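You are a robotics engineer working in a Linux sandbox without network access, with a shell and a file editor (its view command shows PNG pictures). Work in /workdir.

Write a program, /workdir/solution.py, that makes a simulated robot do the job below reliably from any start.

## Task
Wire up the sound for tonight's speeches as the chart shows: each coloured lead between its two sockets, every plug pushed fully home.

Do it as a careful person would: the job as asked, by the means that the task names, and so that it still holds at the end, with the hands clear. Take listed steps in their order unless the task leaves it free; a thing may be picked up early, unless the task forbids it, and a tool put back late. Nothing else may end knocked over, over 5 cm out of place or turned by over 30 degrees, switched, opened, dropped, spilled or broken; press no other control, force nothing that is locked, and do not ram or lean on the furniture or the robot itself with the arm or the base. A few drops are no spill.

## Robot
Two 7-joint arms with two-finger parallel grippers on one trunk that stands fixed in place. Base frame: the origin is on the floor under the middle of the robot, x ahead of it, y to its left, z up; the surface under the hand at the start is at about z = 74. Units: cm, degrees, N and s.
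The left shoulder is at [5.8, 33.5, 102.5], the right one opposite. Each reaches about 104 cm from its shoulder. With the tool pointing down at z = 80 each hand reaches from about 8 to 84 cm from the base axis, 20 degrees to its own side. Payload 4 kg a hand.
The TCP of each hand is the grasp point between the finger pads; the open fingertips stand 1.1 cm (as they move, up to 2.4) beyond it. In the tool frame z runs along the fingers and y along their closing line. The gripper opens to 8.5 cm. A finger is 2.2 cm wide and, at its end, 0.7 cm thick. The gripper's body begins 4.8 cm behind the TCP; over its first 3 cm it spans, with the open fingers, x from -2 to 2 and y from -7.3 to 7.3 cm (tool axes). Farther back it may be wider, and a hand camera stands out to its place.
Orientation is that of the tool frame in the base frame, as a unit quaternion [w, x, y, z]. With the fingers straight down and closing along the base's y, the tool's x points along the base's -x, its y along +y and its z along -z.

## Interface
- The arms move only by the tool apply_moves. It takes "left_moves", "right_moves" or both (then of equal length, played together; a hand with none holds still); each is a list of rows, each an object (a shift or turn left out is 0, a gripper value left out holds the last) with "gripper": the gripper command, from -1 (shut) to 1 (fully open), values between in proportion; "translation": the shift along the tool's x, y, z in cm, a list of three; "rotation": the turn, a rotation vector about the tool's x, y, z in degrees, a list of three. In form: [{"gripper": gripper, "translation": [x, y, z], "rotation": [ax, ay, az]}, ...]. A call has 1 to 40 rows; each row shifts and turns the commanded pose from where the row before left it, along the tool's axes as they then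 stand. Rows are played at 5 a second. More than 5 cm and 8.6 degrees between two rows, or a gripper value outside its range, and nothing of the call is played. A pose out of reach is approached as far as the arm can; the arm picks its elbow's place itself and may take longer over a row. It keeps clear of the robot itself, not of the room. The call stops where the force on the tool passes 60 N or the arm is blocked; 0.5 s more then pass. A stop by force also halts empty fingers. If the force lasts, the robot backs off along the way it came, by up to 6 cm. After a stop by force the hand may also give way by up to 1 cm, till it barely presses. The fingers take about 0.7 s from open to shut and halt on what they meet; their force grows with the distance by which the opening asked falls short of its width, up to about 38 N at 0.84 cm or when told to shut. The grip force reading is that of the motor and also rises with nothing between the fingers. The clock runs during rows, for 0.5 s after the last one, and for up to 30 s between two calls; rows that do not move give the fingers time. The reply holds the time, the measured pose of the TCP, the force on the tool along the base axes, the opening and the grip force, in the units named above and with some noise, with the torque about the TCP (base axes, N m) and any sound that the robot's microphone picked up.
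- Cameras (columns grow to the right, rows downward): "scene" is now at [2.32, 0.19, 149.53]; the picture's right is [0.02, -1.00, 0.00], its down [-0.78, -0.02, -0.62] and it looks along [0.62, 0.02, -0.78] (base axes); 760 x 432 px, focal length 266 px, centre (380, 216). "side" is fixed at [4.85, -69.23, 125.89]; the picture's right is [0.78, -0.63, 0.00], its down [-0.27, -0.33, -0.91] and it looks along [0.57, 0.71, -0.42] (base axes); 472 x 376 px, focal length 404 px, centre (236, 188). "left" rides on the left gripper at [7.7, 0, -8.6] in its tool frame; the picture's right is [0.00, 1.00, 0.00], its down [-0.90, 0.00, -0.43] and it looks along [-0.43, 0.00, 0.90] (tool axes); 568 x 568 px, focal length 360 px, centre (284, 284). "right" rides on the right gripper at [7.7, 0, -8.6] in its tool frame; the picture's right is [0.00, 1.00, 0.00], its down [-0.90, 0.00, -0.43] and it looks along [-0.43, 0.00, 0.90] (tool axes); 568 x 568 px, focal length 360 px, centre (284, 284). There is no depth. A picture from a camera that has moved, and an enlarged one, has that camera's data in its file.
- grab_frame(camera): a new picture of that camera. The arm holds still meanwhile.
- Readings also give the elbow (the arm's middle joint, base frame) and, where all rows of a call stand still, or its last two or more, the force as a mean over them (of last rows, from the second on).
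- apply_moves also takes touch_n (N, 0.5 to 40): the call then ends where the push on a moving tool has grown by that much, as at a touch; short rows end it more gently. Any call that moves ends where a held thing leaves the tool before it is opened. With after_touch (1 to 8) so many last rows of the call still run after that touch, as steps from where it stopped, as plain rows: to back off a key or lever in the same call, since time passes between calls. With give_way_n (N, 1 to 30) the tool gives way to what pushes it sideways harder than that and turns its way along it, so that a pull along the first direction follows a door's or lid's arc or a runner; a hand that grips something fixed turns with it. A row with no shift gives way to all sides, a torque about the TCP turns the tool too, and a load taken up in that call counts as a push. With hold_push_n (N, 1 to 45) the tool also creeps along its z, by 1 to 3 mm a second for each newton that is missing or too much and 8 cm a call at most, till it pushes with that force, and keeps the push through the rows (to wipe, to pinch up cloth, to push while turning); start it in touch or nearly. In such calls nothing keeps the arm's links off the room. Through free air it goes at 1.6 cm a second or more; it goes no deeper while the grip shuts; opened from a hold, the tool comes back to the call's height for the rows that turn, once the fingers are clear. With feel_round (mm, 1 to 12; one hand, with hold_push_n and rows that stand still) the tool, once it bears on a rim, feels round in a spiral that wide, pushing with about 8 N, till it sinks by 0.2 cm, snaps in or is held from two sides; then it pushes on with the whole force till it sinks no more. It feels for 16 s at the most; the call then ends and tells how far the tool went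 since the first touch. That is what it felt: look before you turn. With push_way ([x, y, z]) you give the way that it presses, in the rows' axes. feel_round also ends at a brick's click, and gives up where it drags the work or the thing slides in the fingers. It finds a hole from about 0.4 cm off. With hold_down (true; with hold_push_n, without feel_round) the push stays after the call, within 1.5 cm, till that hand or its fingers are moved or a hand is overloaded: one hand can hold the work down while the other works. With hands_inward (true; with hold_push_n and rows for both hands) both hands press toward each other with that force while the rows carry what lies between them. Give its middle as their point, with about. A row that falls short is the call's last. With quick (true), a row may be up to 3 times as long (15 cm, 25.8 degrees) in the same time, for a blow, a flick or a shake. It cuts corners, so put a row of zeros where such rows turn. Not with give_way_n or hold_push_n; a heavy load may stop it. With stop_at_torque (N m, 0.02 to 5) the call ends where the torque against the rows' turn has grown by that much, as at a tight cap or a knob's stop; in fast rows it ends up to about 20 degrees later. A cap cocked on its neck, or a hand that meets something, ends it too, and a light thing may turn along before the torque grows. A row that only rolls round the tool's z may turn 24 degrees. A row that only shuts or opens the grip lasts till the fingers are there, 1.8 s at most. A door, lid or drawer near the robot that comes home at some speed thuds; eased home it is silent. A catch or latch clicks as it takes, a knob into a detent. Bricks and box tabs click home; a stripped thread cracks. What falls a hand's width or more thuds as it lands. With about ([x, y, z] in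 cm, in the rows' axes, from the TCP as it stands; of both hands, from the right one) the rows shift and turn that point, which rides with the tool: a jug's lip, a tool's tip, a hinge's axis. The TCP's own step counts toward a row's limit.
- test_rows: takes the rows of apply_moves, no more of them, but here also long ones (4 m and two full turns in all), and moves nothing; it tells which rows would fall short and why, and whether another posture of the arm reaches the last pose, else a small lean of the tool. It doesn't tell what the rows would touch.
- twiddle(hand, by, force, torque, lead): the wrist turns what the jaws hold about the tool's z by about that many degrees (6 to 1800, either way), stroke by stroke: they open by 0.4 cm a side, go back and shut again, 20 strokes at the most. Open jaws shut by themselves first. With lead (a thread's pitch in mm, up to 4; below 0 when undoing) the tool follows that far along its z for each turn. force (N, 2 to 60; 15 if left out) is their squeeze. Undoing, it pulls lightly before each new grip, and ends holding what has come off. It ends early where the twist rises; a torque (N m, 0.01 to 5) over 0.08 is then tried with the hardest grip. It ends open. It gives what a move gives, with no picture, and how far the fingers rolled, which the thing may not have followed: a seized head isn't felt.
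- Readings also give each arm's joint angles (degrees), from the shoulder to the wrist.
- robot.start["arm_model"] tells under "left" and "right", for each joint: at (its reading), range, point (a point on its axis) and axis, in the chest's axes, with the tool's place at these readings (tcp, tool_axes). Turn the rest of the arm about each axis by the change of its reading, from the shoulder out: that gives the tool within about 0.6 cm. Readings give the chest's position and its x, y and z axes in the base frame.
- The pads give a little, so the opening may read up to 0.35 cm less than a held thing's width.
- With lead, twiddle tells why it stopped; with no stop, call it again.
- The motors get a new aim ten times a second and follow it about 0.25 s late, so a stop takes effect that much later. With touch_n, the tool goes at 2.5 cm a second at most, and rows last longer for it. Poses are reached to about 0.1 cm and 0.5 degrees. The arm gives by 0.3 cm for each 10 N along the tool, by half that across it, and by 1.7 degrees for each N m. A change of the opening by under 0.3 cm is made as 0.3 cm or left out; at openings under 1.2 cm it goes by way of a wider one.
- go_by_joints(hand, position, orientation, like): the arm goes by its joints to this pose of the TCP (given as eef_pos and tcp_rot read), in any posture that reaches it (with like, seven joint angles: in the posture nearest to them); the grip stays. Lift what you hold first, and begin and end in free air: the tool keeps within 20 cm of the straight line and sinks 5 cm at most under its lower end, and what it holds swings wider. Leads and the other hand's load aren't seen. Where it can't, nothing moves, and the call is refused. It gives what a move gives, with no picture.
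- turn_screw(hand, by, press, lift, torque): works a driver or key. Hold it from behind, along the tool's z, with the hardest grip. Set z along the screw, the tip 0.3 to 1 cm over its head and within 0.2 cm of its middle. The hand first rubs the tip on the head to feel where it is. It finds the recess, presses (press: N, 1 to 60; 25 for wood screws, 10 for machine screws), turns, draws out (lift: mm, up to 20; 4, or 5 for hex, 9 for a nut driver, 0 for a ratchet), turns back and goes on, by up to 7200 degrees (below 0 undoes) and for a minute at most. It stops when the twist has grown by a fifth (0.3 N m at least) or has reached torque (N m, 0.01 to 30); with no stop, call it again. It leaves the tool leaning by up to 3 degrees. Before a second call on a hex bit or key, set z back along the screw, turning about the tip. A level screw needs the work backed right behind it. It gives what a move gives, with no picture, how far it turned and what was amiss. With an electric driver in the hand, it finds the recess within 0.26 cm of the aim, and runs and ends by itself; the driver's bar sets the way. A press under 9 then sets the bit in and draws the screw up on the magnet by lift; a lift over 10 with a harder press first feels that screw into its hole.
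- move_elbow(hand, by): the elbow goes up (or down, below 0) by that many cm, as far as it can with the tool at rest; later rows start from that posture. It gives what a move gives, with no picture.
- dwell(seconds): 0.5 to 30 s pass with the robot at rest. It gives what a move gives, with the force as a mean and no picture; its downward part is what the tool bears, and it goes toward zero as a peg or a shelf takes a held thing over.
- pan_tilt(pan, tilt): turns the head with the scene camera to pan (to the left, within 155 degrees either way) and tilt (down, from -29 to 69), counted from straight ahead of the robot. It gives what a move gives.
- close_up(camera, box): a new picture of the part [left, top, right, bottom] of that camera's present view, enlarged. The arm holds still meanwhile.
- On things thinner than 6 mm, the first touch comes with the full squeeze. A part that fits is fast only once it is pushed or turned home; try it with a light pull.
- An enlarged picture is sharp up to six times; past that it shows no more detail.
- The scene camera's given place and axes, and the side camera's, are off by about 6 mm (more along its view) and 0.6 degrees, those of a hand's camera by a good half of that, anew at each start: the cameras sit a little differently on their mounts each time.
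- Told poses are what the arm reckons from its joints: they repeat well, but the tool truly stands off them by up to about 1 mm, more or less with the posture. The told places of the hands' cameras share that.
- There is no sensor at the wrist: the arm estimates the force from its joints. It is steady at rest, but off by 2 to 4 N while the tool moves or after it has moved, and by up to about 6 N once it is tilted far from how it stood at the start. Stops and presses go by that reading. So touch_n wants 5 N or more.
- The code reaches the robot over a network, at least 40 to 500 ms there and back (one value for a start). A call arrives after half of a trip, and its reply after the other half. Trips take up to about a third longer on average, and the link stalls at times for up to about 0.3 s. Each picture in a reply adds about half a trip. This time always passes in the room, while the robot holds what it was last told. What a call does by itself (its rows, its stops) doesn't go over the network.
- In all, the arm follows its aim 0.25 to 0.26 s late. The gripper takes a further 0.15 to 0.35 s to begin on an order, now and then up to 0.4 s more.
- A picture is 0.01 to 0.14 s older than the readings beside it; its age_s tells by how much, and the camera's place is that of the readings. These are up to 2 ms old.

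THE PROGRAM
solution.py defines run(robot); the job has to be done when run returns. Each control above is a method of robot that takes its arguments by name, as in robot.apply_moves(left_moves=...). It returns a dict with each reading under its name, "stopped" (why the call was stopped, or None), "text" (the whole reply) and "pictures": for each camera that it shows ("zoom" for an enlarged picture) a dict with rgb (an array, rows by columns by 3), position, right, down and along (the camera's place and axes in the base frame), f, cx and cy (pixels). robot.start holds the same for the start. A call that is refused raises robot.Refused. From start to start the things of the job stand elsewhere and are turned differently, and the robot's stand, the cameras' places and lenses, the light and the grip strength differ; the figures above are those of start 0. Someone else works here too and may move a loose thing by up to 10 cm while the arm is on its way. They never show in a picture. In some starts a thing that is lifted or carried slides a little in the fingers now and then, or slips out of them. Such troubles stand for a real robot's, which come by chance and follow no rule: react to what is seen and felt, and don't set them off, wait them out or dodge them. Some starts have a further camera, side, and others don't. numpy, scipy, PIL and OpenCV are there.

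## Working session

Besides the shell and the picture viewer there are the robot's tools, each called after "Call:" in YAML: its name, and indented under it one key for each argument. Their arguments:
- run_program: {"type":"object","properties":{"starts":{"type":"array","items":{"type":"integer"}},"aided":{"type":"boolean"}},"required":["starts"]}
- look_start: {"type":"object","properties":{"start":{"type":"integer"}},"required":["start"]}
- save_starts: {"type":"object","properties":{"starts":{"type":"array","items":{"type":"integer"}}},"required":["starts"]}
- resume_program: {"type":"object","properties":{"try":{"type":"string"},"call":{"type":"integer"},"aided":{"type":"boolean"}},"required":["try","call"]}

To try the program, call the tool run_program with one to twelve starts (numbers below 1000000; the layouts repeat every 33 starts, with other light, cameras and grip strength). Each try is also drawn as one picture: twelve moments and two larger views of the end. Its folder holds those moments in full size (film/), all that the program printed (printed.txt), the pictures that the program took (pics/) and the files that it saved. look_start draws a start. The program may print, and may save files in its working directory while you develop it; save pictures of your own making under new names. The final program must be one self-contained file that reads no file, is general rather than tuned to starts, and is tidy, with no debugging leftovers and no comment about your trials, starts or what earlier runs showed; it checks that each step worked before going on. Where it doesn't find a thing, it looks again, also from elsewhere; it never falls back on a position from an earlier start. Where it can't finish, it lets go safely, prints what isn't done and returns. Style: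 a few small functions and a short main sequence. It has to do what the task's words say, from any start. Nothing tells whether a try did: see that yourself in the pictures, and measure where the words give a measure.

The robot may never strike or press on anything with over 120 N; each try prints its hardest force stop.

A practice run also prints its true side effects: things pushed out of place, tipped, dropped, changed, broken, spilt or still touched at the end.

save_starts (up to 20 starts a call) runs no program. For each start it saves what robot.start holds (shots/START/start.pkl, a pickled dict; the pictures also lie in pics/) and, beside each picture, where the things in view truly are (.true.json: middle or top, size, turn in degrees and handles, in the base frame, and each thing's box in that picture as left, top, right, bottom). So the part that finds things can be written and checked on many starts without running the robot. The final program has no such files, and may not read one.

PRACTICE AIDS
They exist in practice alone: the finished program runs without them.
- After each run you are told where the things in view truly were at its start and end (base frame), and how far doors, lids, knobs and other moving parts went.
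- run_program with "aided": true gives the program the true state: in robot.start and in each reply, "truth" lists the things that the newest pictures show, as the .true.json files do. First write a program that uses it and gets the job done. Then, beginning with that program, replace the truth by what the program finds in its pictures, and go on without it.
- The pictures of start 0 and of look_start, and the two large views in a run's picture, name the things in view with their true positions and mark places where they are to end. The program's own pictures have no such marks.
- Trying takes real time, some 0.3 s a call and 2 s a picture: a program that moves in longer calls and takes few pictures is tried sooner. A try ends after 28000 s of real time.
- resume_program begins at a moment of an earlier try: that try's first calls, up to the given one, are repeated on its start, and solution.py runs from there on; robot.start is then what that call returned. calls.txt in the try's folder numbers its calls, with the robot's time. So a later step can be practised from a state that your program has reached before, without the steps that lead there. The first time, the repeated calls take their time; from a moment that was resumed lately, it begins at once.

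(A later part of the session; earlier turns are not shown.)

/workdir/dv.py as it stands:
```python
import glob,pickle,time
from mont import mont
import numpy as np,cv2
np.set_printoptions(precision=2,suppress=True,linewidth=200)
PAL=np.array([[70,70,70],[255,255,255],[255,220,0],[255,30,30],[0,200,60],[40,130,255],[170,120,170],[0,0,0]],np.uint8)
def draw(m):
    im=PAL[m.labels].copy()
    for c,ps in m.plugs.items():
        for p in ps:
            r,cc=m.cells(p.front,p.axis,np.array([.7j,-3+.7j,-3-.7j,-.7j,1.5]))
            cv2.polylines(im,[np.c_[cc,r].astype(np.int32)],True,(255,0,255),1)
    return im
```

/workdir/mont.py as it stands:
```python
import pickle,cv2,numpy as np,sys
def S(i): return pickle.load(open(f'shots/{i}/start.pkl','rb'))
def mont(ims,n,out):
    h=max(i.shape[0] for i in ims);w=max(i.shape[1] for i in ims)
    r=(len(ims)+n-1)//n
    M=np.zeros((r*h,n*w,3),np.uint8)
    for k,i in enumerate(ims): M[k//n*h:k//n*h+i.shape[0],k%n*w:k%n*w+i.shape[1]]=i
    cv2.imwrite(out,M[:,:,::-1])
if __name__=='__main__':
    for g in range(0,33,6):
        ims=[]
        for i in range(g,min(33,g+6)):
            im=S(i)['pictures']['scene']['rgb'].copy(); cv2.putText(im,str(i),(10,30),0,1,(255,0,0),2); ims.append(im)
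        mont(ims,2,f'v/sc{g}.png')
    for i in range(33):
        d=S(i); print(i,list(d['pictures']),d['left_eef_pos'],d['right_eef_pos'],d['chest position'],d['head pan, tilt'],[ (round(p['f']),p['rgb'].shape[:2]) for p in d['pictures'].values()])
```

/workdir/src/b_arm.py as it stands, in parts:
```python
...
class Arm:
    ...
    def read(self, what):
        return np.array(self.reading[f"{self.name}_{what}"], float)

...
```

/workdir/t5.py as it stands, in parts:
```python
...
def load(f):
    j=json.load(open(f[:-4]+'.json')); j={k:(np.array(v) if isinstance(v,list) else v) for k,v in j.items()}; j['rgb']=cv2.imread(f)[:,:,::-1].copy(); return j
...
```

```bash
cd /workdir && cat src/g_plan.py src/z_dev.py; cat s.sh m.py
```

```text
# ---------------------------------------------------------------- freeing plugs that cannot be picked up

End = namedtuple("End", "plug seen socket")  # a loose end of a lead, whether its plug shows, and where it goes


def servers(arms, bench, socket):
    """The arms that can plug into a socket, the nearer one first."""
    mouth = bench.sockets[socket]
    able = [arm for arm in arms if socket in arm.sockets and arm.reaches(mouth + Z * 2, attitude(bench.yaw, 8))]
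    return sorted(able, key=lambda arm: np.linalg.norm(arm.shoulder - mouth))


def picker(arms, bench, plug, socket):
    """An arm that can take the plug to its socket, if there is one."""
    return next((arm for arm in servers(arms, bench, socket) if can_stand(arm, bench, *grasp(plug, socket), 2.6)), None)


def pinch_place(arms, bench, table, cord, colour):
    """An arm and the first free place along a cord that it can pinch, or None."""
    for i in np.argsort(cord.distance):
        point, way = cord.points[i], cord.way[i]
        if cord.distance[i] > 5 and not table.clutter(point, way, patch(-1.5, 1.5, 0, 1.7), colour):
            for arm in sorted(arms, key=lambda arm: np.linalg.norm(arm.shoulder - point)):
                if can_stand(arm, bench, point, attitude(yaw_of(way)), 2):
                    return arm, i
    return None


def better_place(arms, bench, table, end, tethered):
    """The shift that brings a loose end to a clear part of the table where it can be picked up."""
    plug = end.plug

    def cost(shift):
        moved = plug._replace(front=plug.front + shift)
        return (100 * table.clutter(moved.front, plug.axis, patch(-4.5, 3, 0, 2.5, 0.3), plug.colour, metal=False)
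                + 20 * (picker(arms, bench, moved, end.socket) is None)
                + 3 * max(0, 10 - bench.depth(moved.front)) + 3 * max(0, (6 if end.seen else 14) - bench.margin(moved.front))
                + 0.3 * np.linalg.norm(shift) + 0.2 * np.linalg.norm(moved.front - bench.sockets[end.socket])
                + (10 if tethered else 0.3) * max(0, shift @ plug.axis))

    return min((heading(yaw) * length for yaw in range(0, 360, 20) for length in (5, 7, 10, 14, 18)), key=cost)


def drag(arm, bench, colour, point, way, shift):
    """Pinch a cord and pull it along the table."""
    table = look_closer(arm, bench, point + way * 2, way, 0.25)
    cord = table.cord(colour, point + way * 6)
    i = np.linalg.norm(cord.points - point, axis=1).argmin()
    if np.linalg.norm(cord.points[i] - point) > 1.5 or cord.way[i] @ way < 0.8:
        raise Setback(f"the {colour} cord is not where it was seen")
    set_down(arm, cord.points[i], attitude(yaw_of(cord.way[i])), 1.6, 0.3)
    if arm.grip(0) < 0.15:
        raise Setback(f"the fingers missed the {colour} cord")
    goal = arm.aim[0] + shift + Z * 1.8
    arm.go(arm.aim[0] + Z * 1.8 + way * min(0.0, shift @ way) / 2, touch_n=SNAG)
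    arm.go(goal - bench.inward * max(0.0, 8 - bench.depth(goal)), touch_n=SNAG)


def rake(arms, bench, table, cord):
    """Hook shut fingers behind a lead that lies close to the units and pull it out."""
    for i in np.argsort(abs(cord.distance - 4)):
        point = cord.points[i]
        for yaw, tilt, lean, behind in ((0, 8, 0, 1.8), (0, 25, 0, 1.8), (90, 0, -38, 1.4), (-90, 0, 38, 1.4)):
            spot, rotation = point + bench.inward * behind, attitude(bench.yaw + yaw, tilt, lean)
            for arm in sorted(arms, key=lambda arm: np.linalg.norm(arm.shoulder - point)):
                if (bench.depth(point) < 8 and can_stand(arm, bench, spot, rotation, 0)
                        and not table.clutter(spot, bench.inward, patch(0.6 - behind, 0.8, 0, 0.9), None)):
                    note("rake", arm.name, point, cord.distance[i], yaw, tilt, lean)  #DEV
                    arm.go(standing(spot, rotation, 0) + Z * 8 - bench.inward * 8, rotation, gap=0)
                    set_down(arm, spot, rotation, 0, 0.6)
                    arm.shift(bench.inward * (bench.depth(point) - 11), touch_n=SNAG)
                    return
    raise Setback("a lead lies where the fingers cannot get at it")


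def free(arms, bench, table, end, tethered):
    cord = table.cord(end.plug.colour, end.plug.front)
    place = pinch_place(arms, bench, table, cord, end.plug.colour)
    if place is None or bench.depth(end.plug.front) < 8 and cord.distance[place[1]] > 14:
        return rake(arms, bench, table, cord)
    arm, i = place
    shift = better_place(arms, bench, table, end, tethered)
    note("drag", arm.name, cord.points[i], cord.distance[i], shift)  #DEV
    return drag(arm, bench, end.plug.colour, cord.points[i], cord.way[i], shift)


# ---------------------------------------------------------------- the job

def far_end(table, colour, start):
    """A stand-in for the plug at the visible end of a cord that is farthest from start."""
    cord = table.cord(colour, start)
    last = np.argsort(cord.distance)[-4:]
    return Plug(colour, cord.points[last[-1]], unit(-cord.way[last].sum(0)))


def loose_ends(table, bench, colour, sockets):
    """The ends of a lead that are not plugged in; the left one goes to the left socket."""
    empty = [socket for socket in sockets if socket not in bench.filled]
    ends = [(plug, True) for plug in table.plugs[colour][:len(empty)]]
    while len(ends) < len(empty):
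        known = [plug.front for plug, _ in ends] + [bench.sockets[socket] for socket in sockets if socket not in empty]
        ends.append((far_end(table, colour, known[0] if known else bench.origin), False))
    ends.sort(key=lambda end: -end[0].front @ bench.along)
    return [End(*end, socket) for end, socket in zip(ends, empty)]


def choose(arms, bench, table, wiring, tries):
    """The loose end to see to next, and the arm that can pick it up, if one can."""
    options = []
    for colour in KINDS:
        sockets = [socket for socket in range(SOCKETS) if wiring[socket] == colour]
        ends = loose_ends(table, bench, colour, sockets)
        for end in ends:
            on_top, beside = crowding(table, end.plug)
            stuck = not end.seen or on_top > 0.05 or tries[end.socket] % 3 == 2
            arm = None if stuck else picker(arms, bench, end.plug, end.socket)
            backward = (end.plug.front - bench.sockets[end.socket]) @ bench.along * (1 if end.socket == sockets[0] else -1)
            cost = min(bench.depth(other.plug.front) for other in ends) + 2 * max(0, backward - 8) if len(ends) == 2 else -30
            options.append((cost + 30 * stuck + 40 * beside + 8 * tries[end.socket], end, arm))
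    note("options", [(end.socket, round(cost), arm and arm.name[0]) for cost, end, arm in options])  #DEV
    return min(options, key=lambda option: option[0])[1:]


def survey(head, bench, wiring):
    """Map the table and note which sockets have their plugs."""
    image, grid, pics = bench.top_view(head)
    table = Map(bench, image, grid)
    bench.filled = {socket for socket, colour in enumerate(wiring) if occupied(pics, bench, table, socket, colour)}
    note("SURVEY", sorted(bench.filled)); shot("top", image)  #DEV
    keep("survey", pics=pics)  #DEV
    return table


def plug_in_next(arms, bench, table, wiring, tries):
    """Plug in one loose end, or free one so that it can be picked up."""
    end, arm = choose(arms, bench, table, wiring, tries)
    colour = end.plug.colour
    tries[end.socket] += 1
    note("TASK", end.socket, end.plug.colour, end.plug.front, yaw_of(end.plug.axis), end.seen, arm and arm.name)  #DEV
    if arm is None:
        free(arms, bench, table, end, any(wiring[socket] == colour for socket in bench.filled))
    else:
        plug = pick(arm, bench, end.plug, end.socket)
        carry(arm, bench, plug, end.socket)
        make_fast(arm, bench, end.socket, colour, insert(arm, bench, plug, end.socket))


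def check_all(arms, bench, wiring):
    """Go over all the plugs once more."""
    for arm in arms:
        for socket, colour in enumerate(wiring):
            if servers(arms, bench, socket)[0] is arm:
                make_fast(arm, bench, socket, colour, True)
        withdraw(arm, bench)


def run(robot):
    head, arms = Camera(robot, "scene"), [Arm(robot, name) for name in SIDE]
    for arm in arms:
        arm.flip_wrist()
        arm.park()
    bench, wiring = get_bearings(robot, head, arms)
    keep("bearings", head=head.error, arms=[(a.camera.error, a.sockets, a.shoulder) for a in arms], bench=dict(vars(bench)), wiring=wiring)  #DEV
    tries = Counter()
    for _ in range(24):
        try:
            table = survey(head, bench, wiring)
            if len(bench.filled) == SOCKETS:
                check_all(arms, bench, wiring)
                break
            plug_in_next(arms, bench, table, wiring, tries)
        except Setback as setback:
            print(f"Trying again: {setback}.")
            note("SETBACK", setback)  #DEV
        for arm in arms:
            if not arm.parked:
                withdraw(arm, bench)
    print("filled", sorted(bench.filled), dict(tries))

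import pickle as _pickle, time as _time
np.set_printoptions(precision=2, suppress=True, linewidth=200)
_out = open("out.txt", "w"); _log = []; _state = {"n": 0, "tag": "", "truth": None, "t0": _time.time()}
def note(*a):
    print(f"[{_state['n']}]", *[round(float(v), 2) if isinstance(v, (float, np.floating)) else v for v in a], file=_out, flush=True)
def keep(tag, **k): _log.append(dict(k, tag=tag, n=_state["n"], truth=_state["truth"]))
def truth(colour):
    return [(t["centre"], t["yaw"], t["tilt"]) for t in _state["truth"] or [] if t["name"] == colour + " plug"]
def shot(tag, im): cv2.imwrite(f"{_state['n']:04d}_{tag}.jpg", np.clip(im, 0, 255).astype(np.uint8)[:, :, ::-1])
class _Proxy:
    def __init__(s, robot): s._r = robot; s.start = robot.start; s.Refused = robot.Refused
    def __getattr__(s, name):
        def call(**k):
            r = getattr(s._r, name)(**k); _state["n"] += 1
            if r.get("truth"): _state["truth"] = r["truth"]
            if name == "apply_moves":
                h = "left" if "left_moves" in k else "right"
                R = Rotation.from_quat(np.roll(r[h + "_tcp_rot"], -1)).as_matrix()
                extra = [l[:120] for l in r["text"].split("\n") if not l.startswith(("left", "right", "chest", "head ", "clock", "stopped in", "stops so far"))]
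                print(f"   {_state['n']} t{r['clock']} {h[0]} {len(k[h + '_moves'])}r", *[f"{a}={v}" for a, v in k.items() if not isinstance(v, list)], r[h + "_eef_pos"],
                      f"y{yaw_of(-R[:, 0]):.1f} t{np.degrees(np.arcsin(-R[2, 0])):.1f} F", r[h + "_wrist_force"], "g", r[h + "_finger_gap"],
                      ("STOP " + r["stopped"][15:110]) if r["stopped"] else "", *extra, file=_out, flush=True)
            return r
        return call
_run = run
def run(robot):
    try: _run(_Proxy(robot))
    finally:
        note("END real", round(_time.time() - _state["t0"]))
        _pickle.dump(_log, open("log.pkl", "wb"))
# s.sh run : short story of a run
grep -E "^\[.*(TASK|SETBACK|rake|drag|down 0\.[2-9])|pop|thud|passed|blocked|left the|leaves" /workdir/runs/$1/out.txt | cut -c1-${2:-190} | head -${3:-70}
import sys,cv2
from mont import mont
# m.py out ncols scale files...
out,n,s=sys.argv[1],int(sys.argv[2]),float(sys.argv[3])
ims=[]
for f in sys.argv[4:]:
    im=cv2.imread(f)[:,:,::-1].copy()
    if s!=1: im=cv2.resize(im,None,fx=s,fy=s,interpolation=cv2.INTER_AREA if s<1 else cv2.INTER_CUBIC)
    cv2.putText(im,f.split('/')[-1][:-4],(3,12),0,.45,(255,0,255),1); ims.append(im)
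mont(ims,n,'v/'+out+'.png')
```

```bash
cd /workdir && ls; ls runs; ls runs/014_start20; cat t5.py t7.py t8.py; for r in 014_start20 014_start21; do echo == $r; sh s.sh $r 170 80; done
```

```text
__pycache__
b.sh
dv.py
exp1.py
exp2.py
g.py
kin.py
lib0.py
m.py
mont.py
pics
rect.py
runs
s.sh
shots
solution.py
src
st.py
start0
t1.py
t2.py
t3.py
t4.py
t5.py
t6.py
t7.py
t8.py
v
vis0.py
003_start0
004_start0
005_start0
006_start0
007_start19
007_start20
007_start21
007_start24
007_start31
007_start4
007_start6
007_start9
008_start8
009_start8
010_start8
011_start8
012_start8
013_start8
014_start0
014_start20
014_start21
014_start6
0056_top.jpg
0090_top.jpg
0109_top.jpg
0146_top.jpg
0158_top.jpg
0170_top.jpg
0215_top.jpg
0257_top.jpg
0318_top.jpg
0378_top.jpg
0423_top.jpg
0443_top.jpg
0462_top.jpg
0465_top.jpg
0484_top.jpg
0504_top.jpg
0539_top.jpg
0572_top.jpg
0592_top.jpg
0595_top.jpg
0598_top.jpg
0601_top.jpg
0604_top.jpg
0607_top.jpg
calls.txt
film
film.png
log.pkl
out.txt
pics
printed.txt
solution.py
from dv import *
import json,sys
for f in ('a_head','c_sockets','d_map'): exec(open(f'src/{f}.py').read())
note=print
def load(f):
    j=json.load(open(f[:-4]+'.json')); j={k:(np.array(v) if isinstance(v,list) else v) for k,v in j.items()}; j['rgb']=cv2.imread(f)[:,:,::-1].copy(); return j
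if __name__=='__main__':
  for d in sys.argv[1:]:
    fs=sorted(glob.glob(d+'/pics/*.png')); fs=[f for f in fs if '/000_' not in f]
    class H:
        q=[load(f) for f in fs if 'zoom' in f][:2]
        def picture(s): return load([f for f in fs if 'scene' in f][0])
        def close_up(s,v,p): return s.q.pop(0)
    S,hp=spot_sockets(H(),65); print(S.T); P={}
    for side in ('left','right'):
        t=time.time(); e,s=fit_camera([load(f) for f in fs if side in f][:7],Bench(S),True); P.update(s); print(time.time()-t)
    fit_camera(hp,Bench(np.array([P[i] for i in range(10)])),False)
from dv import *
for f in ('a_head','b_arm','c_sockets','d_map','e_hand'): exec(open(f'src/{f}.py').read())
L=[e for e in pickle.load(open('runs/014_start0/log.pkl','rb')) if e['tag']=='seat'][:28:2]
ims=[]
for e in L:
    pic=e['pic']; im=(np.sqrt(pic['rgb']/255.)*255).astype(np.uint8)
    for u in project(pic,e['mouth']+plug_rims(e['colour'])[0]): cv2.circle(im,tuple(u.astype(int).tolist()),1,(255,0,255),-1)
    ims.append(im[150:520,190:380])
mont(ims,7,'v/a.png')
from dv import *
for f in ('a_head','b_arm','c_sockets','d_map','e_hand'): exec(open(f'src/{f}.py').read())
E=[]
for d in sorted(glob.glob('runs/01[34]*')):
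    for e in pickle.load(open(d+'/log.pkl','rb')):
        if e['tag']=='held':
            p=Plug(*e['plug']); at,R=e['pose']; c=at+R@(p.front+p.axis*(KINDS[p.colour].pin-4)/2)
            T=min([t for t in e['truth'] if t['name']==p.colour+' plug'],key=lambda t:np.linalg.norm(t['centre']-c))
            if T['tilt']==90 and abs(T['centre'][2]-c[2])<.13: E.append((e,p,T['centre']-c,edge_field(np.sqrt(e['pic']["rgb"] + 4.0), 2, 0.06 / 2 ** 0.5)))
print(len(E),np.mean([e[2] for e in E],0),np.std([e[2] for e in E],0))
def sc(e,p,ed,off,ahead,r,a0,a1):
    an=np.radians(np.r_[np.linspace(a0,a1,10),-np.linspace(a0,a1,10)]); A=np.c_[p.axis,Y,np.cross(p.axis,Y)]
    P=np.c_[0*an+ahead,r*np.sin(an),r*np.cos(an)]+off; Tn=np.c_[0*an,np.cos(an),-np.sin(an)]
    u,v=(project(e['pic'],p.front+q@A.T) for q in (P,P+.01*Tn)); c,rr=np.clip(u.astype(int),0,567).T
    return -(ed[rr,c]*np.exp(-2j*np.angle((v-u)@[1,1j]))).real.mean()
offs=[max(([a,y,0] for a in np.arange(-.6,.6,.01) for y in np.arange(-.12,.12,.02)),key=lambda o:sc(e,p,ed,o,-.05,KINDS[p.colour].radius,0,65)+sc(e,p,ed,o,-2.95,KINDS[p.colour].radius,80,135)) for e,p,_,ed in E]
print(np.array([o[0]-e[2][0] for o,e in zip(offs,E)]))
for group in (('white',),('red','yellow'),('green','blue')):
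    k=KINDS[group[0]]
    for name,(a,r,a0,a1) in dict(end=(-4,.28,0,80),endback=(-4,.28,70,110),base=(-3,.38,0,70),rear=(-2.95,k.radius,80,135),front=(-.05,k.radius,0,65),tip=(k.pin-.05,k.pin_radius,0,70)).items():
        S=[(np.mean([sc(e,p,ed,o,a+da,r+dr,a0,a1) for (e,p,_,ed),o in zip(E,offs) if p.colour in group]),a+da,r+dr) for da in np.arange(-.2,.21,.02) for dr in np.arange(-.06,.061,.01)]
        print(group,name,np.array(max(S)))
== 014_start20
[56] TASK 8 green [ 45.25 -50.95  74.5 ] -97.91 True right
[90] TASK 4 green [56.9  10.07 74.5 ] 71.09 True None
[90] drag right [52.38 -2.73 74.5 ] 13.3 [-13.16  -4.79   0.  ]
[109] TASK 4 green [47.34  2.8  74.5 ] 57.09 True right
[146] TASK 0 white [54.71 21.25 74.5 ] 91.09 True None
[146] rake left [54.8  17.01 74.5 ] 3.83 0 8 0
[158] TASK 2 yellow [54.95  2.8  74.5 ] 85.09 True None
[158] rake left [55.36  1.97 74.5 ] 0.48 0 8 0
[170] TASK 2 yellow [47.88  2.24 74.5 ] 105.09 True left
[215] TASK 3 yellow [ 46.47 -23.21  74.5 ] -63.91 True right
[257] TASK 0 white [50.47 29.19 74.5 ] 75.09 True left
[318] TASK 1 white [43.08 -7.16 74.5 ] -93.91 True left
[326] down 0.37
   338 t601.5 l 3r feel_round=4 hold_push_n=11 [57.47, 15.31, 79.97] y0.2 t11.3 F [-3.2, -0.6, 0.4] g 0.0 STOP 3 (left hand): the held thing left the tool; the commanded 
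[372] SETBACK the white plug does not go fully home
[378] TASK 7 red [ 45.1 -27.3  74.5] -82.91 True right
[423] TASK 5 red [45.98  5.86 74.5 ] 80.09 True None
[423] drag right [ 47.28 -23.89  74.5 ] 30.08 [-4.7  -1.71  0.  ]
[434] SETBACK the right arm was held up
[443] TASK 5 red [46.18  4.14 74.5 ] 76.09 True None
[443] drag right [ 47.24 -28.2   74.5 ] 33.16 [ 2.5  -4.33  0.  ]
[462] TASK 5 red [46.   -0.02 74.5 ] 85.09 True None
[462] SETBACK a lead lies where the fingers cannot get at it
[465] TASK 5 red [46.   -0.02 74.5 ] 85.09 True right
[475] SETBACK the right arm was held up
[484] TASK 5 red [48.34 -3.41 74.5 ] 50.09 True right
[495] SETBACK the right arm was held up
[504] TASK 9 blue [ 37.55 -44.17  74.5 ] -85.91 True right
[539] TASK 6 blue [35.4  -4.99 74.5 ] 95.09 True right
[572] TASK 5 red [49.01 -4.32 74.5 ] 44.09 True None
[572] drag right [ 44.93 -29.87  74.5 ] 29.57 [-1.74 -9.85  0.  ]
[583] SETBACK the right arm was held up
[592] TASK 5 red [ 44.78 -10.61  74.5 ] 69.09 True None
[592] SETBACK a lead lies where the fingers cannot get at it
[595] TASK 5 red [ 44.78 -10.61  74.5 ] 69.09 True None
[595] SETBACK a lead lies where the fingers cannot get at it
[598] TASK 5 red [ 44.78 -10.61  74.5 ] 69.09 True None
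[598] SETBACK a lead lies where the fingers cannot get at it
[601] TASK 5 red [ 44.78 -10.61  74.5 ] 69.09 True None
[601] SETBACK a lead lies where the fingers cannot get at it
[604] TASK 5 red [ 44.8  -10.62  74.5 ] 68.09 True None
[604] SETBACK a lead lies where the fingers cannot get at it
[607] TASK 5 red [ 44.78 -10.61  74.5 ] 69.09 True None
[607] SETBACK a lead lies where the fingers cannot get at it
== 014_start21
[56] TASK 7 red [ 36.09 -11.66  74.5 ] -142.97 True None
[56] drag left [48.95  1.82 74.5 ] 18.59 [  3.13 -17.73   0.  ]
[76] TASK 5 red [53.03 12.6  74.5 ] 88.03 True left
[124] TASK 7 red [ 32.72 -19.5   74.5 ] 170.03 True right
[167] TASK 0 white [47.08 34.49 74.5 ] 84.03 True left
[201] TASK 1 white [60.06 47.24 74.5 ] 3.03 True None
[201] drag left [50.28 46.12 74.5 ] 8.38 [-10.72  -9.     0.  ]
[211] SETBACK the left arm was held up
[218] TASK 1 white [59.05 47.16 74.5 ] 6.03 True None
[218] drag left [50.28 45.98 74.5 ] 8.41 [-9.4  -3.42  0.  ]
[227] SETBACK the left arm was held up
[234] TASK 2 yellow [37.06 11.53 74.5 ] 128.03 True None
[234] SETBACK a lead lies where the fingers cannot get at it
[237] TASK 1 white [60.06 47.16 74.5 ] 4.03 True None
[237] drag left [50.29 45.99 74.5 ] 8.39 [-10.72  -9.     0.  ]
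[246] SETBACK the left arm was held up
   248 t404.7 l 2r [50.89, 44.36, 81.48] y7.4 t0.8 F [15.8, 3.4, -19.4] g 0.19 STOP 2 (left hand): the force on the tool passed its limit at 79 N (the readings are from a
   249 t405.8 l 6r [51.04, 45.14, 82.09] y6.2 t3.3 F [15.1, 0.3, -17.8] g 0.23 STOP 3 (left hand): the force on the tool passed its limit at 81 N (the readings are from a
[252] TASK 4 green [41.67 23.29 74.5 ] 96.03 True left
[289] TASK 8 green [ 49.36 -40.28  74.5 ] -81.97 True right
[324] TASK 1 white [59.   47.41 74.5 ] 6.03 True None
[324] drag left [50.27 46.27 74.5 ] 8.26 [-9.4  -3.42  0.  ]
[326] SETBACK the white cord is not where it was seen
[332] TASK 1 white [59.1  47.49 74.5 ] 7.03 True None
[332] drag left [50.26 46.26 74.5 ] 8.36 [-10.   0.   0.]
[334] SETBACK the white cord is not where it was seen
[340] TASK 9 blue [ 42.83 -28.14  74.5 ] -82.97 True right
[375] TASK 6 blue [38.45 15.29 74.5 ] 95.03 True right
[410] TASK 2 yellow [35.82  9.51 74.5 ] 135.03 True None
[410] drag right [39.74  5.66 74.5 ] 5.1 [10.72  9.    0.  ]
[429] TASK 1 white [59.   47.41 74.5 ] 6.03 True None
[429] drag left [50.25 46.26 74.5 ] 8.28 [-9.4  -3.42  0.  ]
[431] SETBACK the white cord is not where it was seen
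[437] TASK 1 white [59.   47.41 74.5 ] 6.03 True None
[437] drag left [50.25 46.26 74.5 ] 8.28 [-9.4  -3.42  0.  ]
[439] SETBACK the white cord is not where it was seen
[445] TASK 1 white [59.1  47.49 74.5 ] 7.03 True None
[445] drag left [50.26 46.26 74.5 ] 8.36 [-10.   0.   0.]
[447] SETBACK the white cord is not where it was seen
[453] TASK 2 yellow [45.4  19.29 74.5 ] 136.03 True None
[453] drag left [49.46 15.4  74.5 ] 5.22 [3.83 3.21 0.  ]
[472] TASK 2 yellow [46.55 22.98 74.5 ] 128.03 True left
[515] TASK 3 yellow [45.44 -5.7  74.5 ] -87.97 True left
[520] down 0.32
[559] TASK 1 white [59.   47.41 74.5 ] 6.03 True None
[559] drag left [50.25 46.26 74.5 ] 8.28 [-9.4  -3.42  0.  ]
[561] SETBACK the white cord is not where it was seen
[567] TASK 1 white [59.   47.41 74.5 ] 6.03 True None
[567] drag left [50.25 46.26 74.5 ] 8.28 [-9.4  -3.42  0.  ]
[569] SETBACK the white cord is not where it was seen
[575] TASK 1 white [59.   47.41 74.5 ] 6.03 True None
[575] drag left [50.25 46.27 74.5 ] 8.28 [-9.4  -3.42  0.  ]
[577] SETBACK the white cord is not where it was seen
```

View /workdir/start0/pics/000_scene.png

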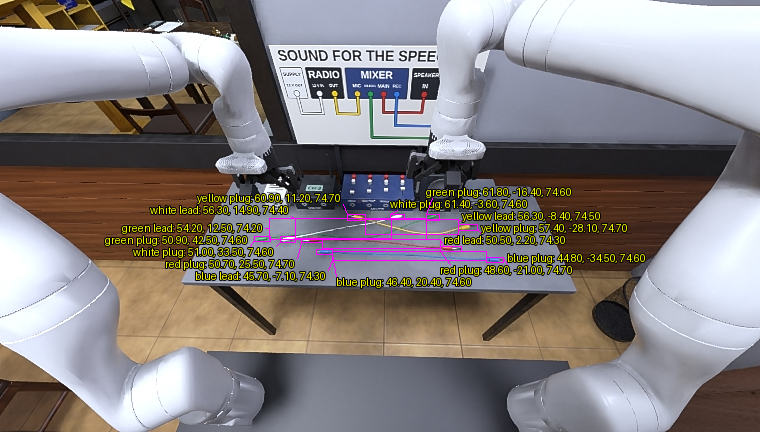

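```bash
cd /workdir && python3 m.py a 3 0.5 $(ls runs/014_start20/0*_top.jpg | head -18) && python3 m.py b 3 0.5 $(ls runs/014_start0/0*_top.jpg | head -15)
```

```text
(no output)
```

View /workdir/v/a.png

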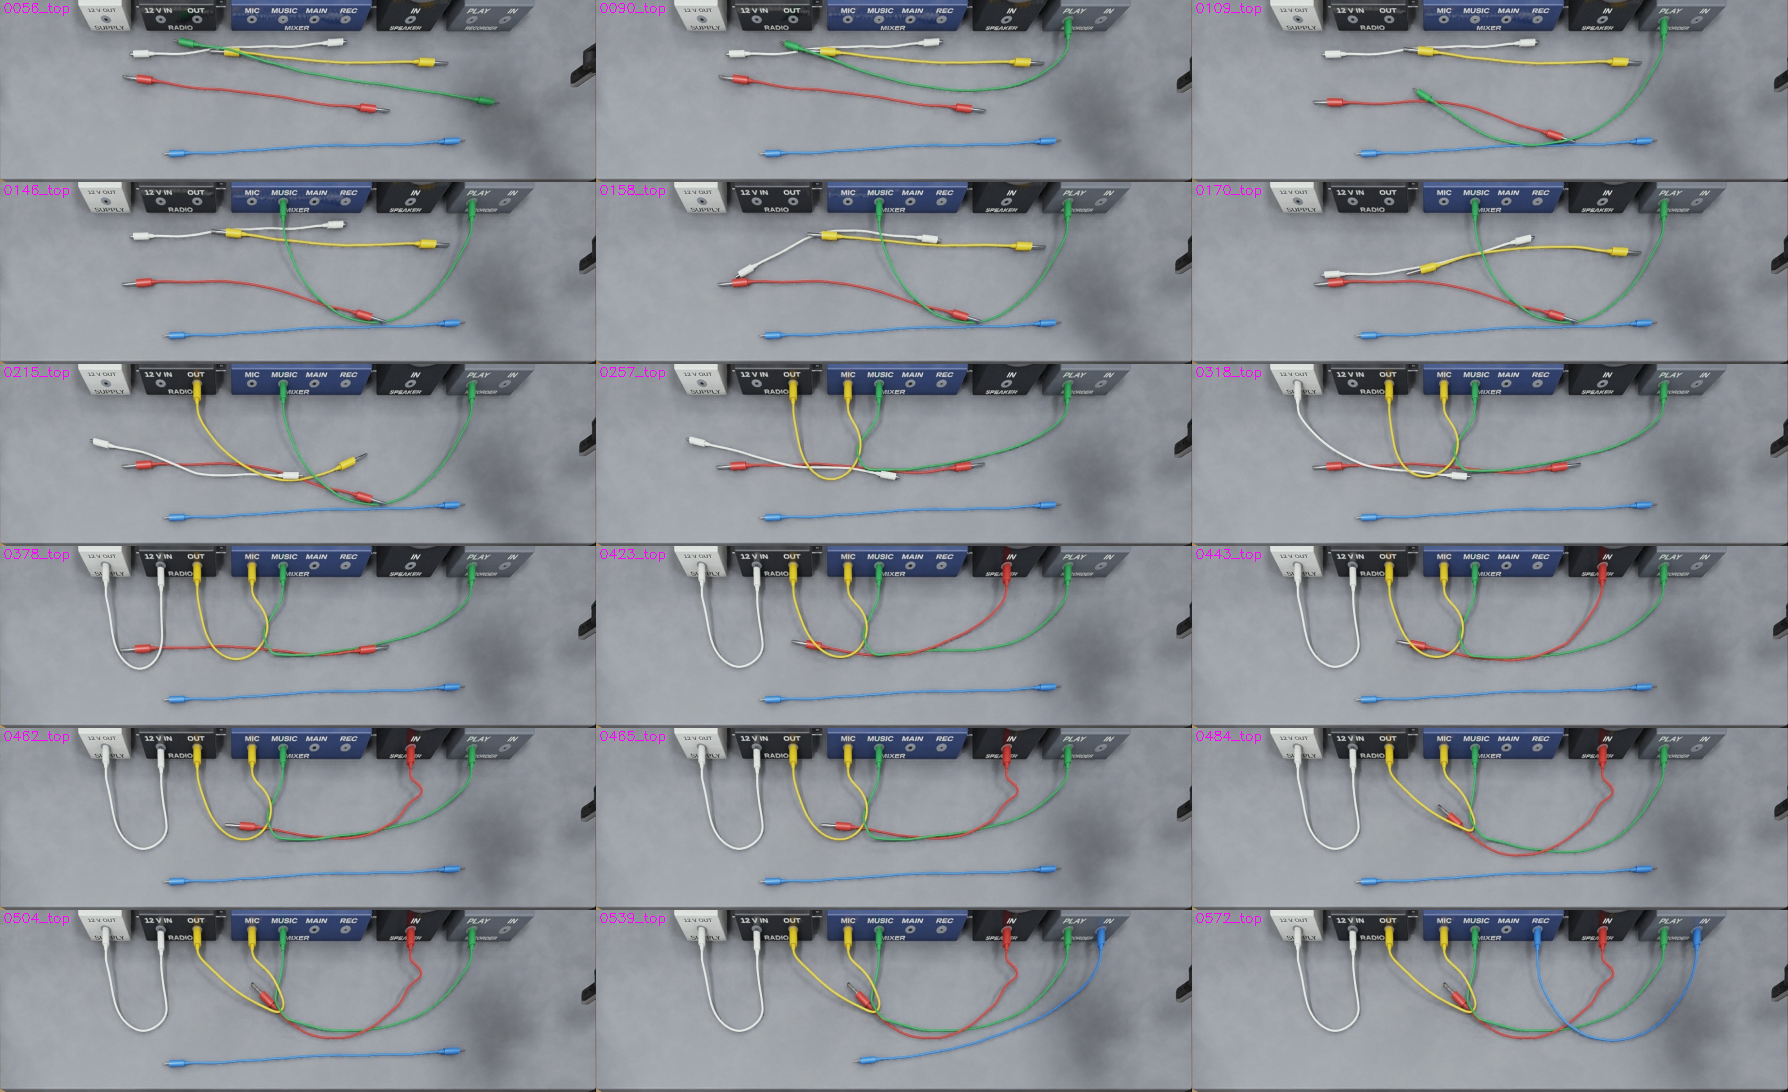

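View /workdir/v/b.png

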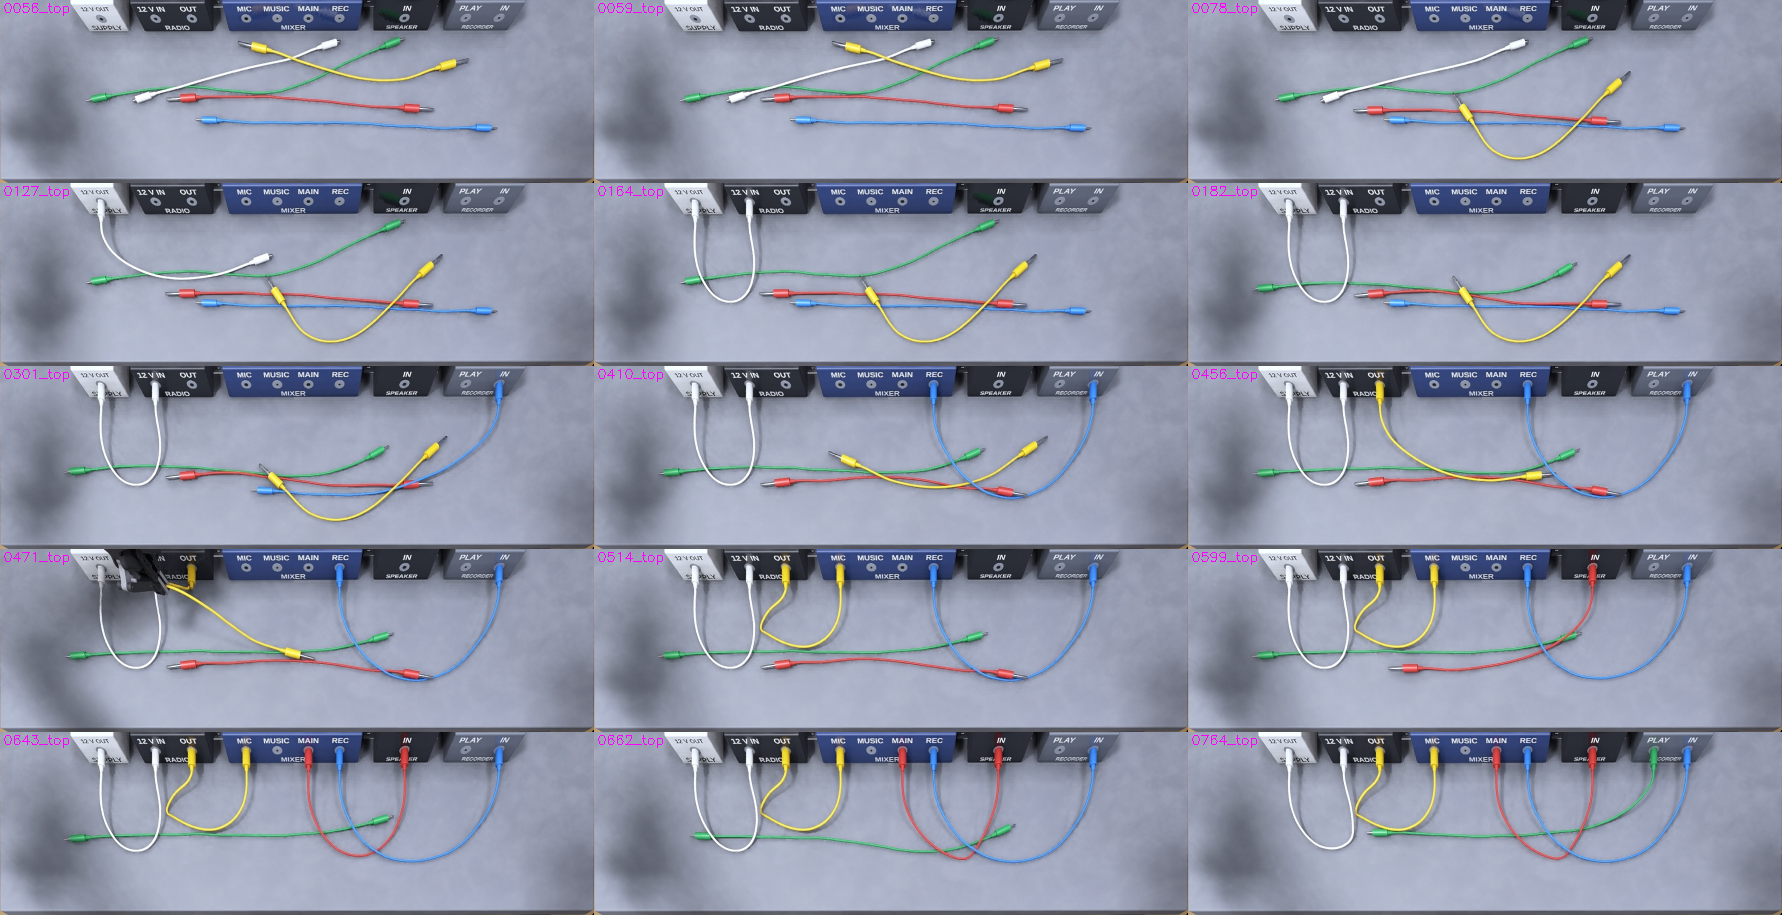

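```bash
cd /workdir && awk '/TASK 4 green \[47/,/TASK 0 white/' runs/014_start20/out.txt | cut -c1-210 | head -48; awk '/TASK 3 yellow/,/TASK 0 white/' runs/014_start20/out.txt | cut -c1-230 | sed -n 14,50p
```

```text
[109] TASK 4 green [47.34  2.8  74.5 ] 57.09 True right
   110 t203.5 r 16r [48.33, 4.64, 85.62] y57.2 t-0.3 F [-0.9, 0.4, 1.2] g 6.05 
[111] pick [46.39  1.55 74.6 ] 54.0 0.0 0.1 [([46.4, 1.5, 74.8], -49.0, 82), ([58.2, -44.8, 77.2], -90.0, 90)]
   112 t206.5 r 2r [45.8, 0.9, 82.65] y54.3 t8.1 F [-1.5, -1.0, 1.7] g 1.84 
   113 t209.0 r 5r touch_n=8 [45.82, 0.85, 78.49] y54.3 t8.0 F [-0.5, 0.9, 1.2] g 1.84 
   114 t209.9 r 1r [45.84, 0.87, 78.38] y54.3 t8.1 F [0.1, 1.0, 0.7] g 1.84 
   115 t212.8 r 9r touch_n=6 [45.92, 0.94, 76.69] y54.2 t8.1 F [-2.1, -0.4, 2.8] g 1.84 STOP 9 (right hand): the force on the tool changed by as much as was asked; the commanded pose now l
[115] down 0.11
   116 t213.7 r 1r [45.91, 0.93, 76.7] y54.3 t8.0 F [-2.0, 0.1, 1.9] g 1.84 
   117 t215.1 r 1r [45.91, 0.94, 76.72] y54.3 t8.1 F [-2.0, 0.4, 1.7] g 1.22 
   118 t218.0 r 2r touch_n=12 [45.87, 0.94, 82.18] y54.2 t8.2 F [-0.3, 1.2, 0.5] g 1.22 
   119 t219.0 r 1r touch_n=12 [45.85, 0.94, 82.13] y54.1 t8.1 F [-0.3, 1.2, 0.5] g 1.22 
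   120 t223.8 r 7r touch_n=12 [49.0, -8.54, 82.21] y0.0 t8.1 F [-0.8, -0.8, 1.3] g 1.22 
[122] held [ 0.22 -0.05  0.    5.7 ] 0.75
   123 t228.9 r 2r touch_n=12 [53.48, -8.53, 79.1] y0.0 t13.7 F [-1.5, 1.4, 2.2] g 1.22 
   124 t230.5 r 4r [54.94, -8.59, 79.08] y0.0 t13.7 F [0.4, -0.2, -0.3] g 1.22 
   125 t231.4 r 1r [55.04, -8.48, 79.09] y0.2 t13.7 F [0.4, -0.1, -0.2] g 1.22 
[125] aligned [56.12 -8.49 77.23] [59.53 -8.5  77.28] [([55.9, -8.5, 77.3], -91.0, 89), ([58.2, -44.8, 77.2], -90.0, 90)]
   126 t241.3 r 3r feel_round=4 hold_push_n=11 [56.76, -8.47, 79.03] y-0.2 t13.8 F [-1.9, -1.2, 0.4] g 1.22 STOP 3 (right hand): it sank and bears again, or is held from two sides; the commanded pose is now t t
[126] felt [ 1.02 -0.   -0.1 ] [([57.7, -8.5, 77.2], -91.0, 89), ([58.2, -44.8, 77.2], -90.0, 90)]
   127 t242.2 r 1r [56.77, -8.47, 79.04] y-0.2 t13.6 F [-5.8, -2.1, 1.7] g 1.22 
   128 t243.2 r 1r [56.77, -8.48, 79.05] y-0.0 t13.4 F [-9.2, -1.7, 2.6] g 1.22 
   129 t244.2 r 1r [56.77, -8.47, 79.04] y-0.2 t13.6 F [-11.8, -1.4, 0.6] g 1.22 
   130 t245.2 r 1r [56.79, -8.46, 79.06] y-0.1 t13.4 F [-15.6, -2.8, 2.3] g 1.22 
   131 t246.1 r 1r [56.84, -8.5, 79.07] y0.2 t13.4 F [-18.4, -2.5, 3.6] g 1.22 
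   132 t247.1 r 1r [56.85, -8.49, 79.06] y0.1 t13.7 F [-19.6, -1.9, 2.5] g 1.22 
   133 t248.1 r 1r [57.09, -8.49, 79.05] y-0.2 t13.8 F [-17.6, 0.0, 1.3] g 1.22 
   134 t249.0 r 1r [57.28, -8.46, 79.03] y-0.2 t13.8 F [-19.0, -0.2, 2.6] g 1.22  heard: snap
   135 t250.0 r 1r [57.29, -8.47, 79.03] y-0.0 t13.7 F [-22.7, -0.9, 1.8] g 1.22 
   136 t251.4 r 3r [57.29, -8.47, 79.03] y-0.0 t13.7 F [-1.1, -0.3, 1.6] g 1.22 
   137 t252.8 r 1r [57.3, -8.46, 79.04] y-0.0 t13.7 F [-0.6, 0.1, 1.8] g 2.58 
   138 t254.9 r 3r [53.05, -8.52, 82.69] y0.3 t30.0 F [0.0, -0.8, 0.6] g 3.2 
[140] gap 4 -0.08 0.0 0.77 [([58.2, -8.5, 77.2], -91.0, 89), ([58.2, -44.8, 77.2], -90.0, 90)]
   141 t256.9 r 2r [51.54, -8.6, 87.74] y0.3 t30.1 F [0.3, -0.1, 0.3] g 3.2 
   142 t258.6 r 1r [51.56, -8.48, 87.99] y0.3 t30.0 F [-1.3, -0.6, 0.7] g 3.2 
   143 t262.8 r 13r [38.15, -54.92, 93.94] y0.2 t0.1 F [-2.2, 0.6, 0.8] g 3.2 
[146] SURVEY [4, 8]
[146] options [(0, 2, None), (1, 58, None), (2, 6, None), (3, 62, None), (5, 69, 'r'), (7, 21, 'r'), (6, 75, 'r'), (9, 22, 'r')]
[146] TASK 0 white [54.71 21.25 74.5 ] 91.09 True None
[228] held [ 0.05 -0.2  -0.03  1.2 ] 0.88
   229 t413.6 r 2r touch_n=12 [52.4, -2.48, 78.89] y0.0 t9.2 F [-1.3, -0.3, 2.0] g 1.43 
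   230 t415.3 r 4r [53.89, -2.47, 78.93] y0.0 t9.2 F [-1.8, -0.4, 0.7] g 1.43 
[230] aligned [55.32 -2.5  77.2 ] [59.53 -2.51 77.29] [([59.0, 8.0, 77.2], -90.0, 90), ([55.4, -2.5, 77.1], -89.0, 91)]
   231 t425.1 r 3r feel_round=4 hold_push_n=11 [56.56, -2.5, 79.04] y0.4 t8.7 F [-1.6, -0.8, 0.7] g 1.43 STOP 3 (right hand): it sank and bears again, or is held from two sides; the commanded pose is now t the right tool went sinc
[231] felt [ 1.95  0.   -0.03] [([59.0, 8.0, 77.2], -90.0, 90), ([58.1, -2.5, 77.2], -89.0, 91)]
   232 t426.5 r 1r [56.56, -2.51, 79.04] y0.4 t8.7 F [-1.4, -1.1, 0.6] g 2.58 
   233 t428.0 r 3r [53.01, -2.56, 82.67] y0.2 t30.1 F [-0.3, 0.6, 0.0] g 3.2 
[235] gap 3 1.11 -0.02 0.73 [([59.0, 8.0, 77.2], -90.0, 90), ([58.1, -2.5, 77.2], -89.0, 91)]
   236 t432.2 r 5r touch_n=12 [53.17, -2.52, 78.47] y0.2 t30.1 F [0.3, 0.4, 0.6] g 3.2 
[236] sleeve
   237 t433.7 r 1r [53.17, -2.53, 78.47] y0.2 t30.1 F [0.4, 0.2, 0.6] g 0.71 
   238 t434.7 r 1r [53.17, -2.51, 78.47] y0.0 t30.0 F [-3.4, -0.6, 1.5] g 0.71 
   239 t435.6 r 1r [53.17, -2.49, 78.47] y0.2 t29.8 F [-6.8, -1.5, 2.7] g 0.71 
   240 t436.6 r 1r [53.17, -2.49, 78.47] y0.3 t29.8 F [-9.3, -0.9, 1.8] g 0.71 
   241 t437.6 r 1r [53.18, -2.5, 78.45] y0.4 t30.1 F [-11.9, -0.7, 2.8] g 0.71 
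   242 t438.6 r 1r [53.53, -2.46, 78.52] y0.0 t29.9 F [-9.8, -0.2, 1.5] g 0.71 
   243 t439.6 r 1r [53.67, -2.5, 78.46] y0.4 t30.2 F [-11.8, -0.8, 2.3] g 0.71 
   244 t440.8 r 1r [53.93, -2.5, 78.55] y0.1 t30.0 F [-9.7, 1.2, 0.9] g 0.71 
   245 t441.7 r 1r [54.09, -2.55, 78.49] y0.1 t30.4 F [-11.2, -0.5, 0.9] g 0.71  heard: snap
   246 t442.7 r 1r [54.1, -2.52, 78.52] y0.3 t30.1 F [-12.8, -0.3, 2.1] g 0.71 
   247 t444.0 r 2r [54.1, -2.5, 78.52] y0.1 t30.3 F [-3.2, -1.3, 0.9] g 0.71 
   248 t445.4 r 1r [54.18, -2.48, 78.48] y0.1 t30.3 F [-0.6, -0.3, 0.9] g 2.58 
   249 t446.5 r 2r [53.03, -2.52, 82.74] y-0.1 t30.3 F [0.7, 1.2, -0.4] g 3.2 
[251] gap 3 0.01 -0.02 0.8 [([59.0, 8.0, 77.2], -90.0, 90), ([59.0, -2.5, 77.2], -90.0, 90)]
   252 t448.7 r 2r [51.57, -2.49, 87.76] y-0.1 t30.3 F [0.7, -0.8, 2.0] g 3.2 
   253 t449.7 r 1r [51.58, -2.47, 87.95] y-0.1 t30.3 F [-0.2, -1.3, 1.2] g 3.2 
   254 t454.0 r 14r [38.0, -54.94, 93.88] y-0.0 t0.3 F [-0.5, 0.8, 1.7] g 3.2 
[257] SURVEY [2, 3, 4, 8]
[257] options [(0, 17, 'l'), (1, 56, 'l'), (5, 69, 'r'), (7, 20, 'r'), (6, 75, 'r'), (9, 22, 'r')]
[257] TASK 0 white [50.47 29.19 74.5 ] 75.09 True left
```

```bash
cd /workdir && cat > t7.py <<'EOF'
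from dv import *
import sys
for f in ('a_head','b_arm','c_sockets','d_map','e_hand'): exec(open(f'src/{f}.py').read())
L=[e for e in pickle.load(open('runs/014_start20/log.pkl','rb')) if e['tag']=='seat'][:16]
ims=[]
for e in L:
    pic=e['pic']; im=(np.sqrt(pic['rgb']/255.)*255).astype(np.uint8)
    ims.append(im[60:520,180:390])
mont(ims,8,'v/a.png')
EOF
python3 t7.py; grep -h "\] gap" runs/014_start20/out.txt | cut -c1-150 | head -16
```

```text
[84] gap 8 -0.1 -0.04 0.78 [([56.2, 8.6, 74.8], -27.0, 82), ([58.2, -44.8, 77.2], -89.0, 89)]
[140] gap 4 -0.08 0.0 0.77 [([58.2, -8.5, 77.2], -91.0, 89), ([58.2, -44.8, 77.2], -90.0, 90)]
[190] gap 2 1.24 -0.1 0.76 [([57.8, 8.0, 77.2], -90.0, 90), ([46.7, -23.0, 74.7], -151.0, 90)]
[209] gap 2 0.08 -0.06 0.79 [([59.0, 8.0, 77.2], -90.0, 90), ([45.9, -22.4, 74.7], -155.0, 90)]
[235] gap 3 1.11 -0.02 0.73 [([59.0, 8.0, 77.2], -90.0, 90), ([58.1, -2.5, 77.2], -89.0, 91)]
[251] gap 3 0.01 -0.02 0.8 [([59.0, 8.0, 77.2], -90.0, 90), ([59.0, -2.5, 77.2], -90.0, 90)]
[285] gap 0 0.36 -0.14 0.59 [([57.7, 25.5, 77.1], -90.0, 94), ([43.2, -6.3, 74.7], -180.0, 93)]
[312] gap 0 -0.08 -0.08 0.68 [([58.0, 25.5, 77.2], -90.0, 89), ([43.1, -5.6, 74.7], 176.0, 92)]
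[353] gap 1 0.94 -0.1 0.56 [([58.0, 25.5, 77.2], -91.0, 90), ([57.5, 15.0, 76.7], -86.0, 102)]
[359] gap 1 0.95 -0.08 0.58 [([58.0, 25.5, 77.2], -91.0, 90), ([57.5, 15.0, 76.8], -87.0, 101)]
[365] gap 1 0.93 -0.06 0.59 [([58.0, 25.5, 77.2], -91.0, 91), ([57.5, 15.0, 76.8], -87.0, 101)]
[372] gap 1 0.91 -0.04 0.58 [([58.0, 25.5, 77.2], -91.0, 91), ([57.5, 15.0, 76.8], -87.0, 100)]
[399] gap 7 1.03 0.0 0.73 [([45.8, 5.6, 74.7], -11.0, 90), ([57.9, -33.0, 77.3], -61.0, 89)]
[417] gap 7 -0.06 -0.02 0.73 [([45.8, 5.2, 74.7], -10.0, 90), ([59.0, -33.0, 77.2], -78.0, 90)]
[533] gap 9 -0.02 0.0 0.78 [([35.5, -6.3, 74.6], 124.0, 90), ([58.2, -51.2, 77.2], 88.0, 90)]
[566] gap 6 0.08 0.0 0.56 [([58.2, -20.5, 77.1], -5.0, 92), ([58.2, -51.2, 77.2], 92.0, 90)]
```

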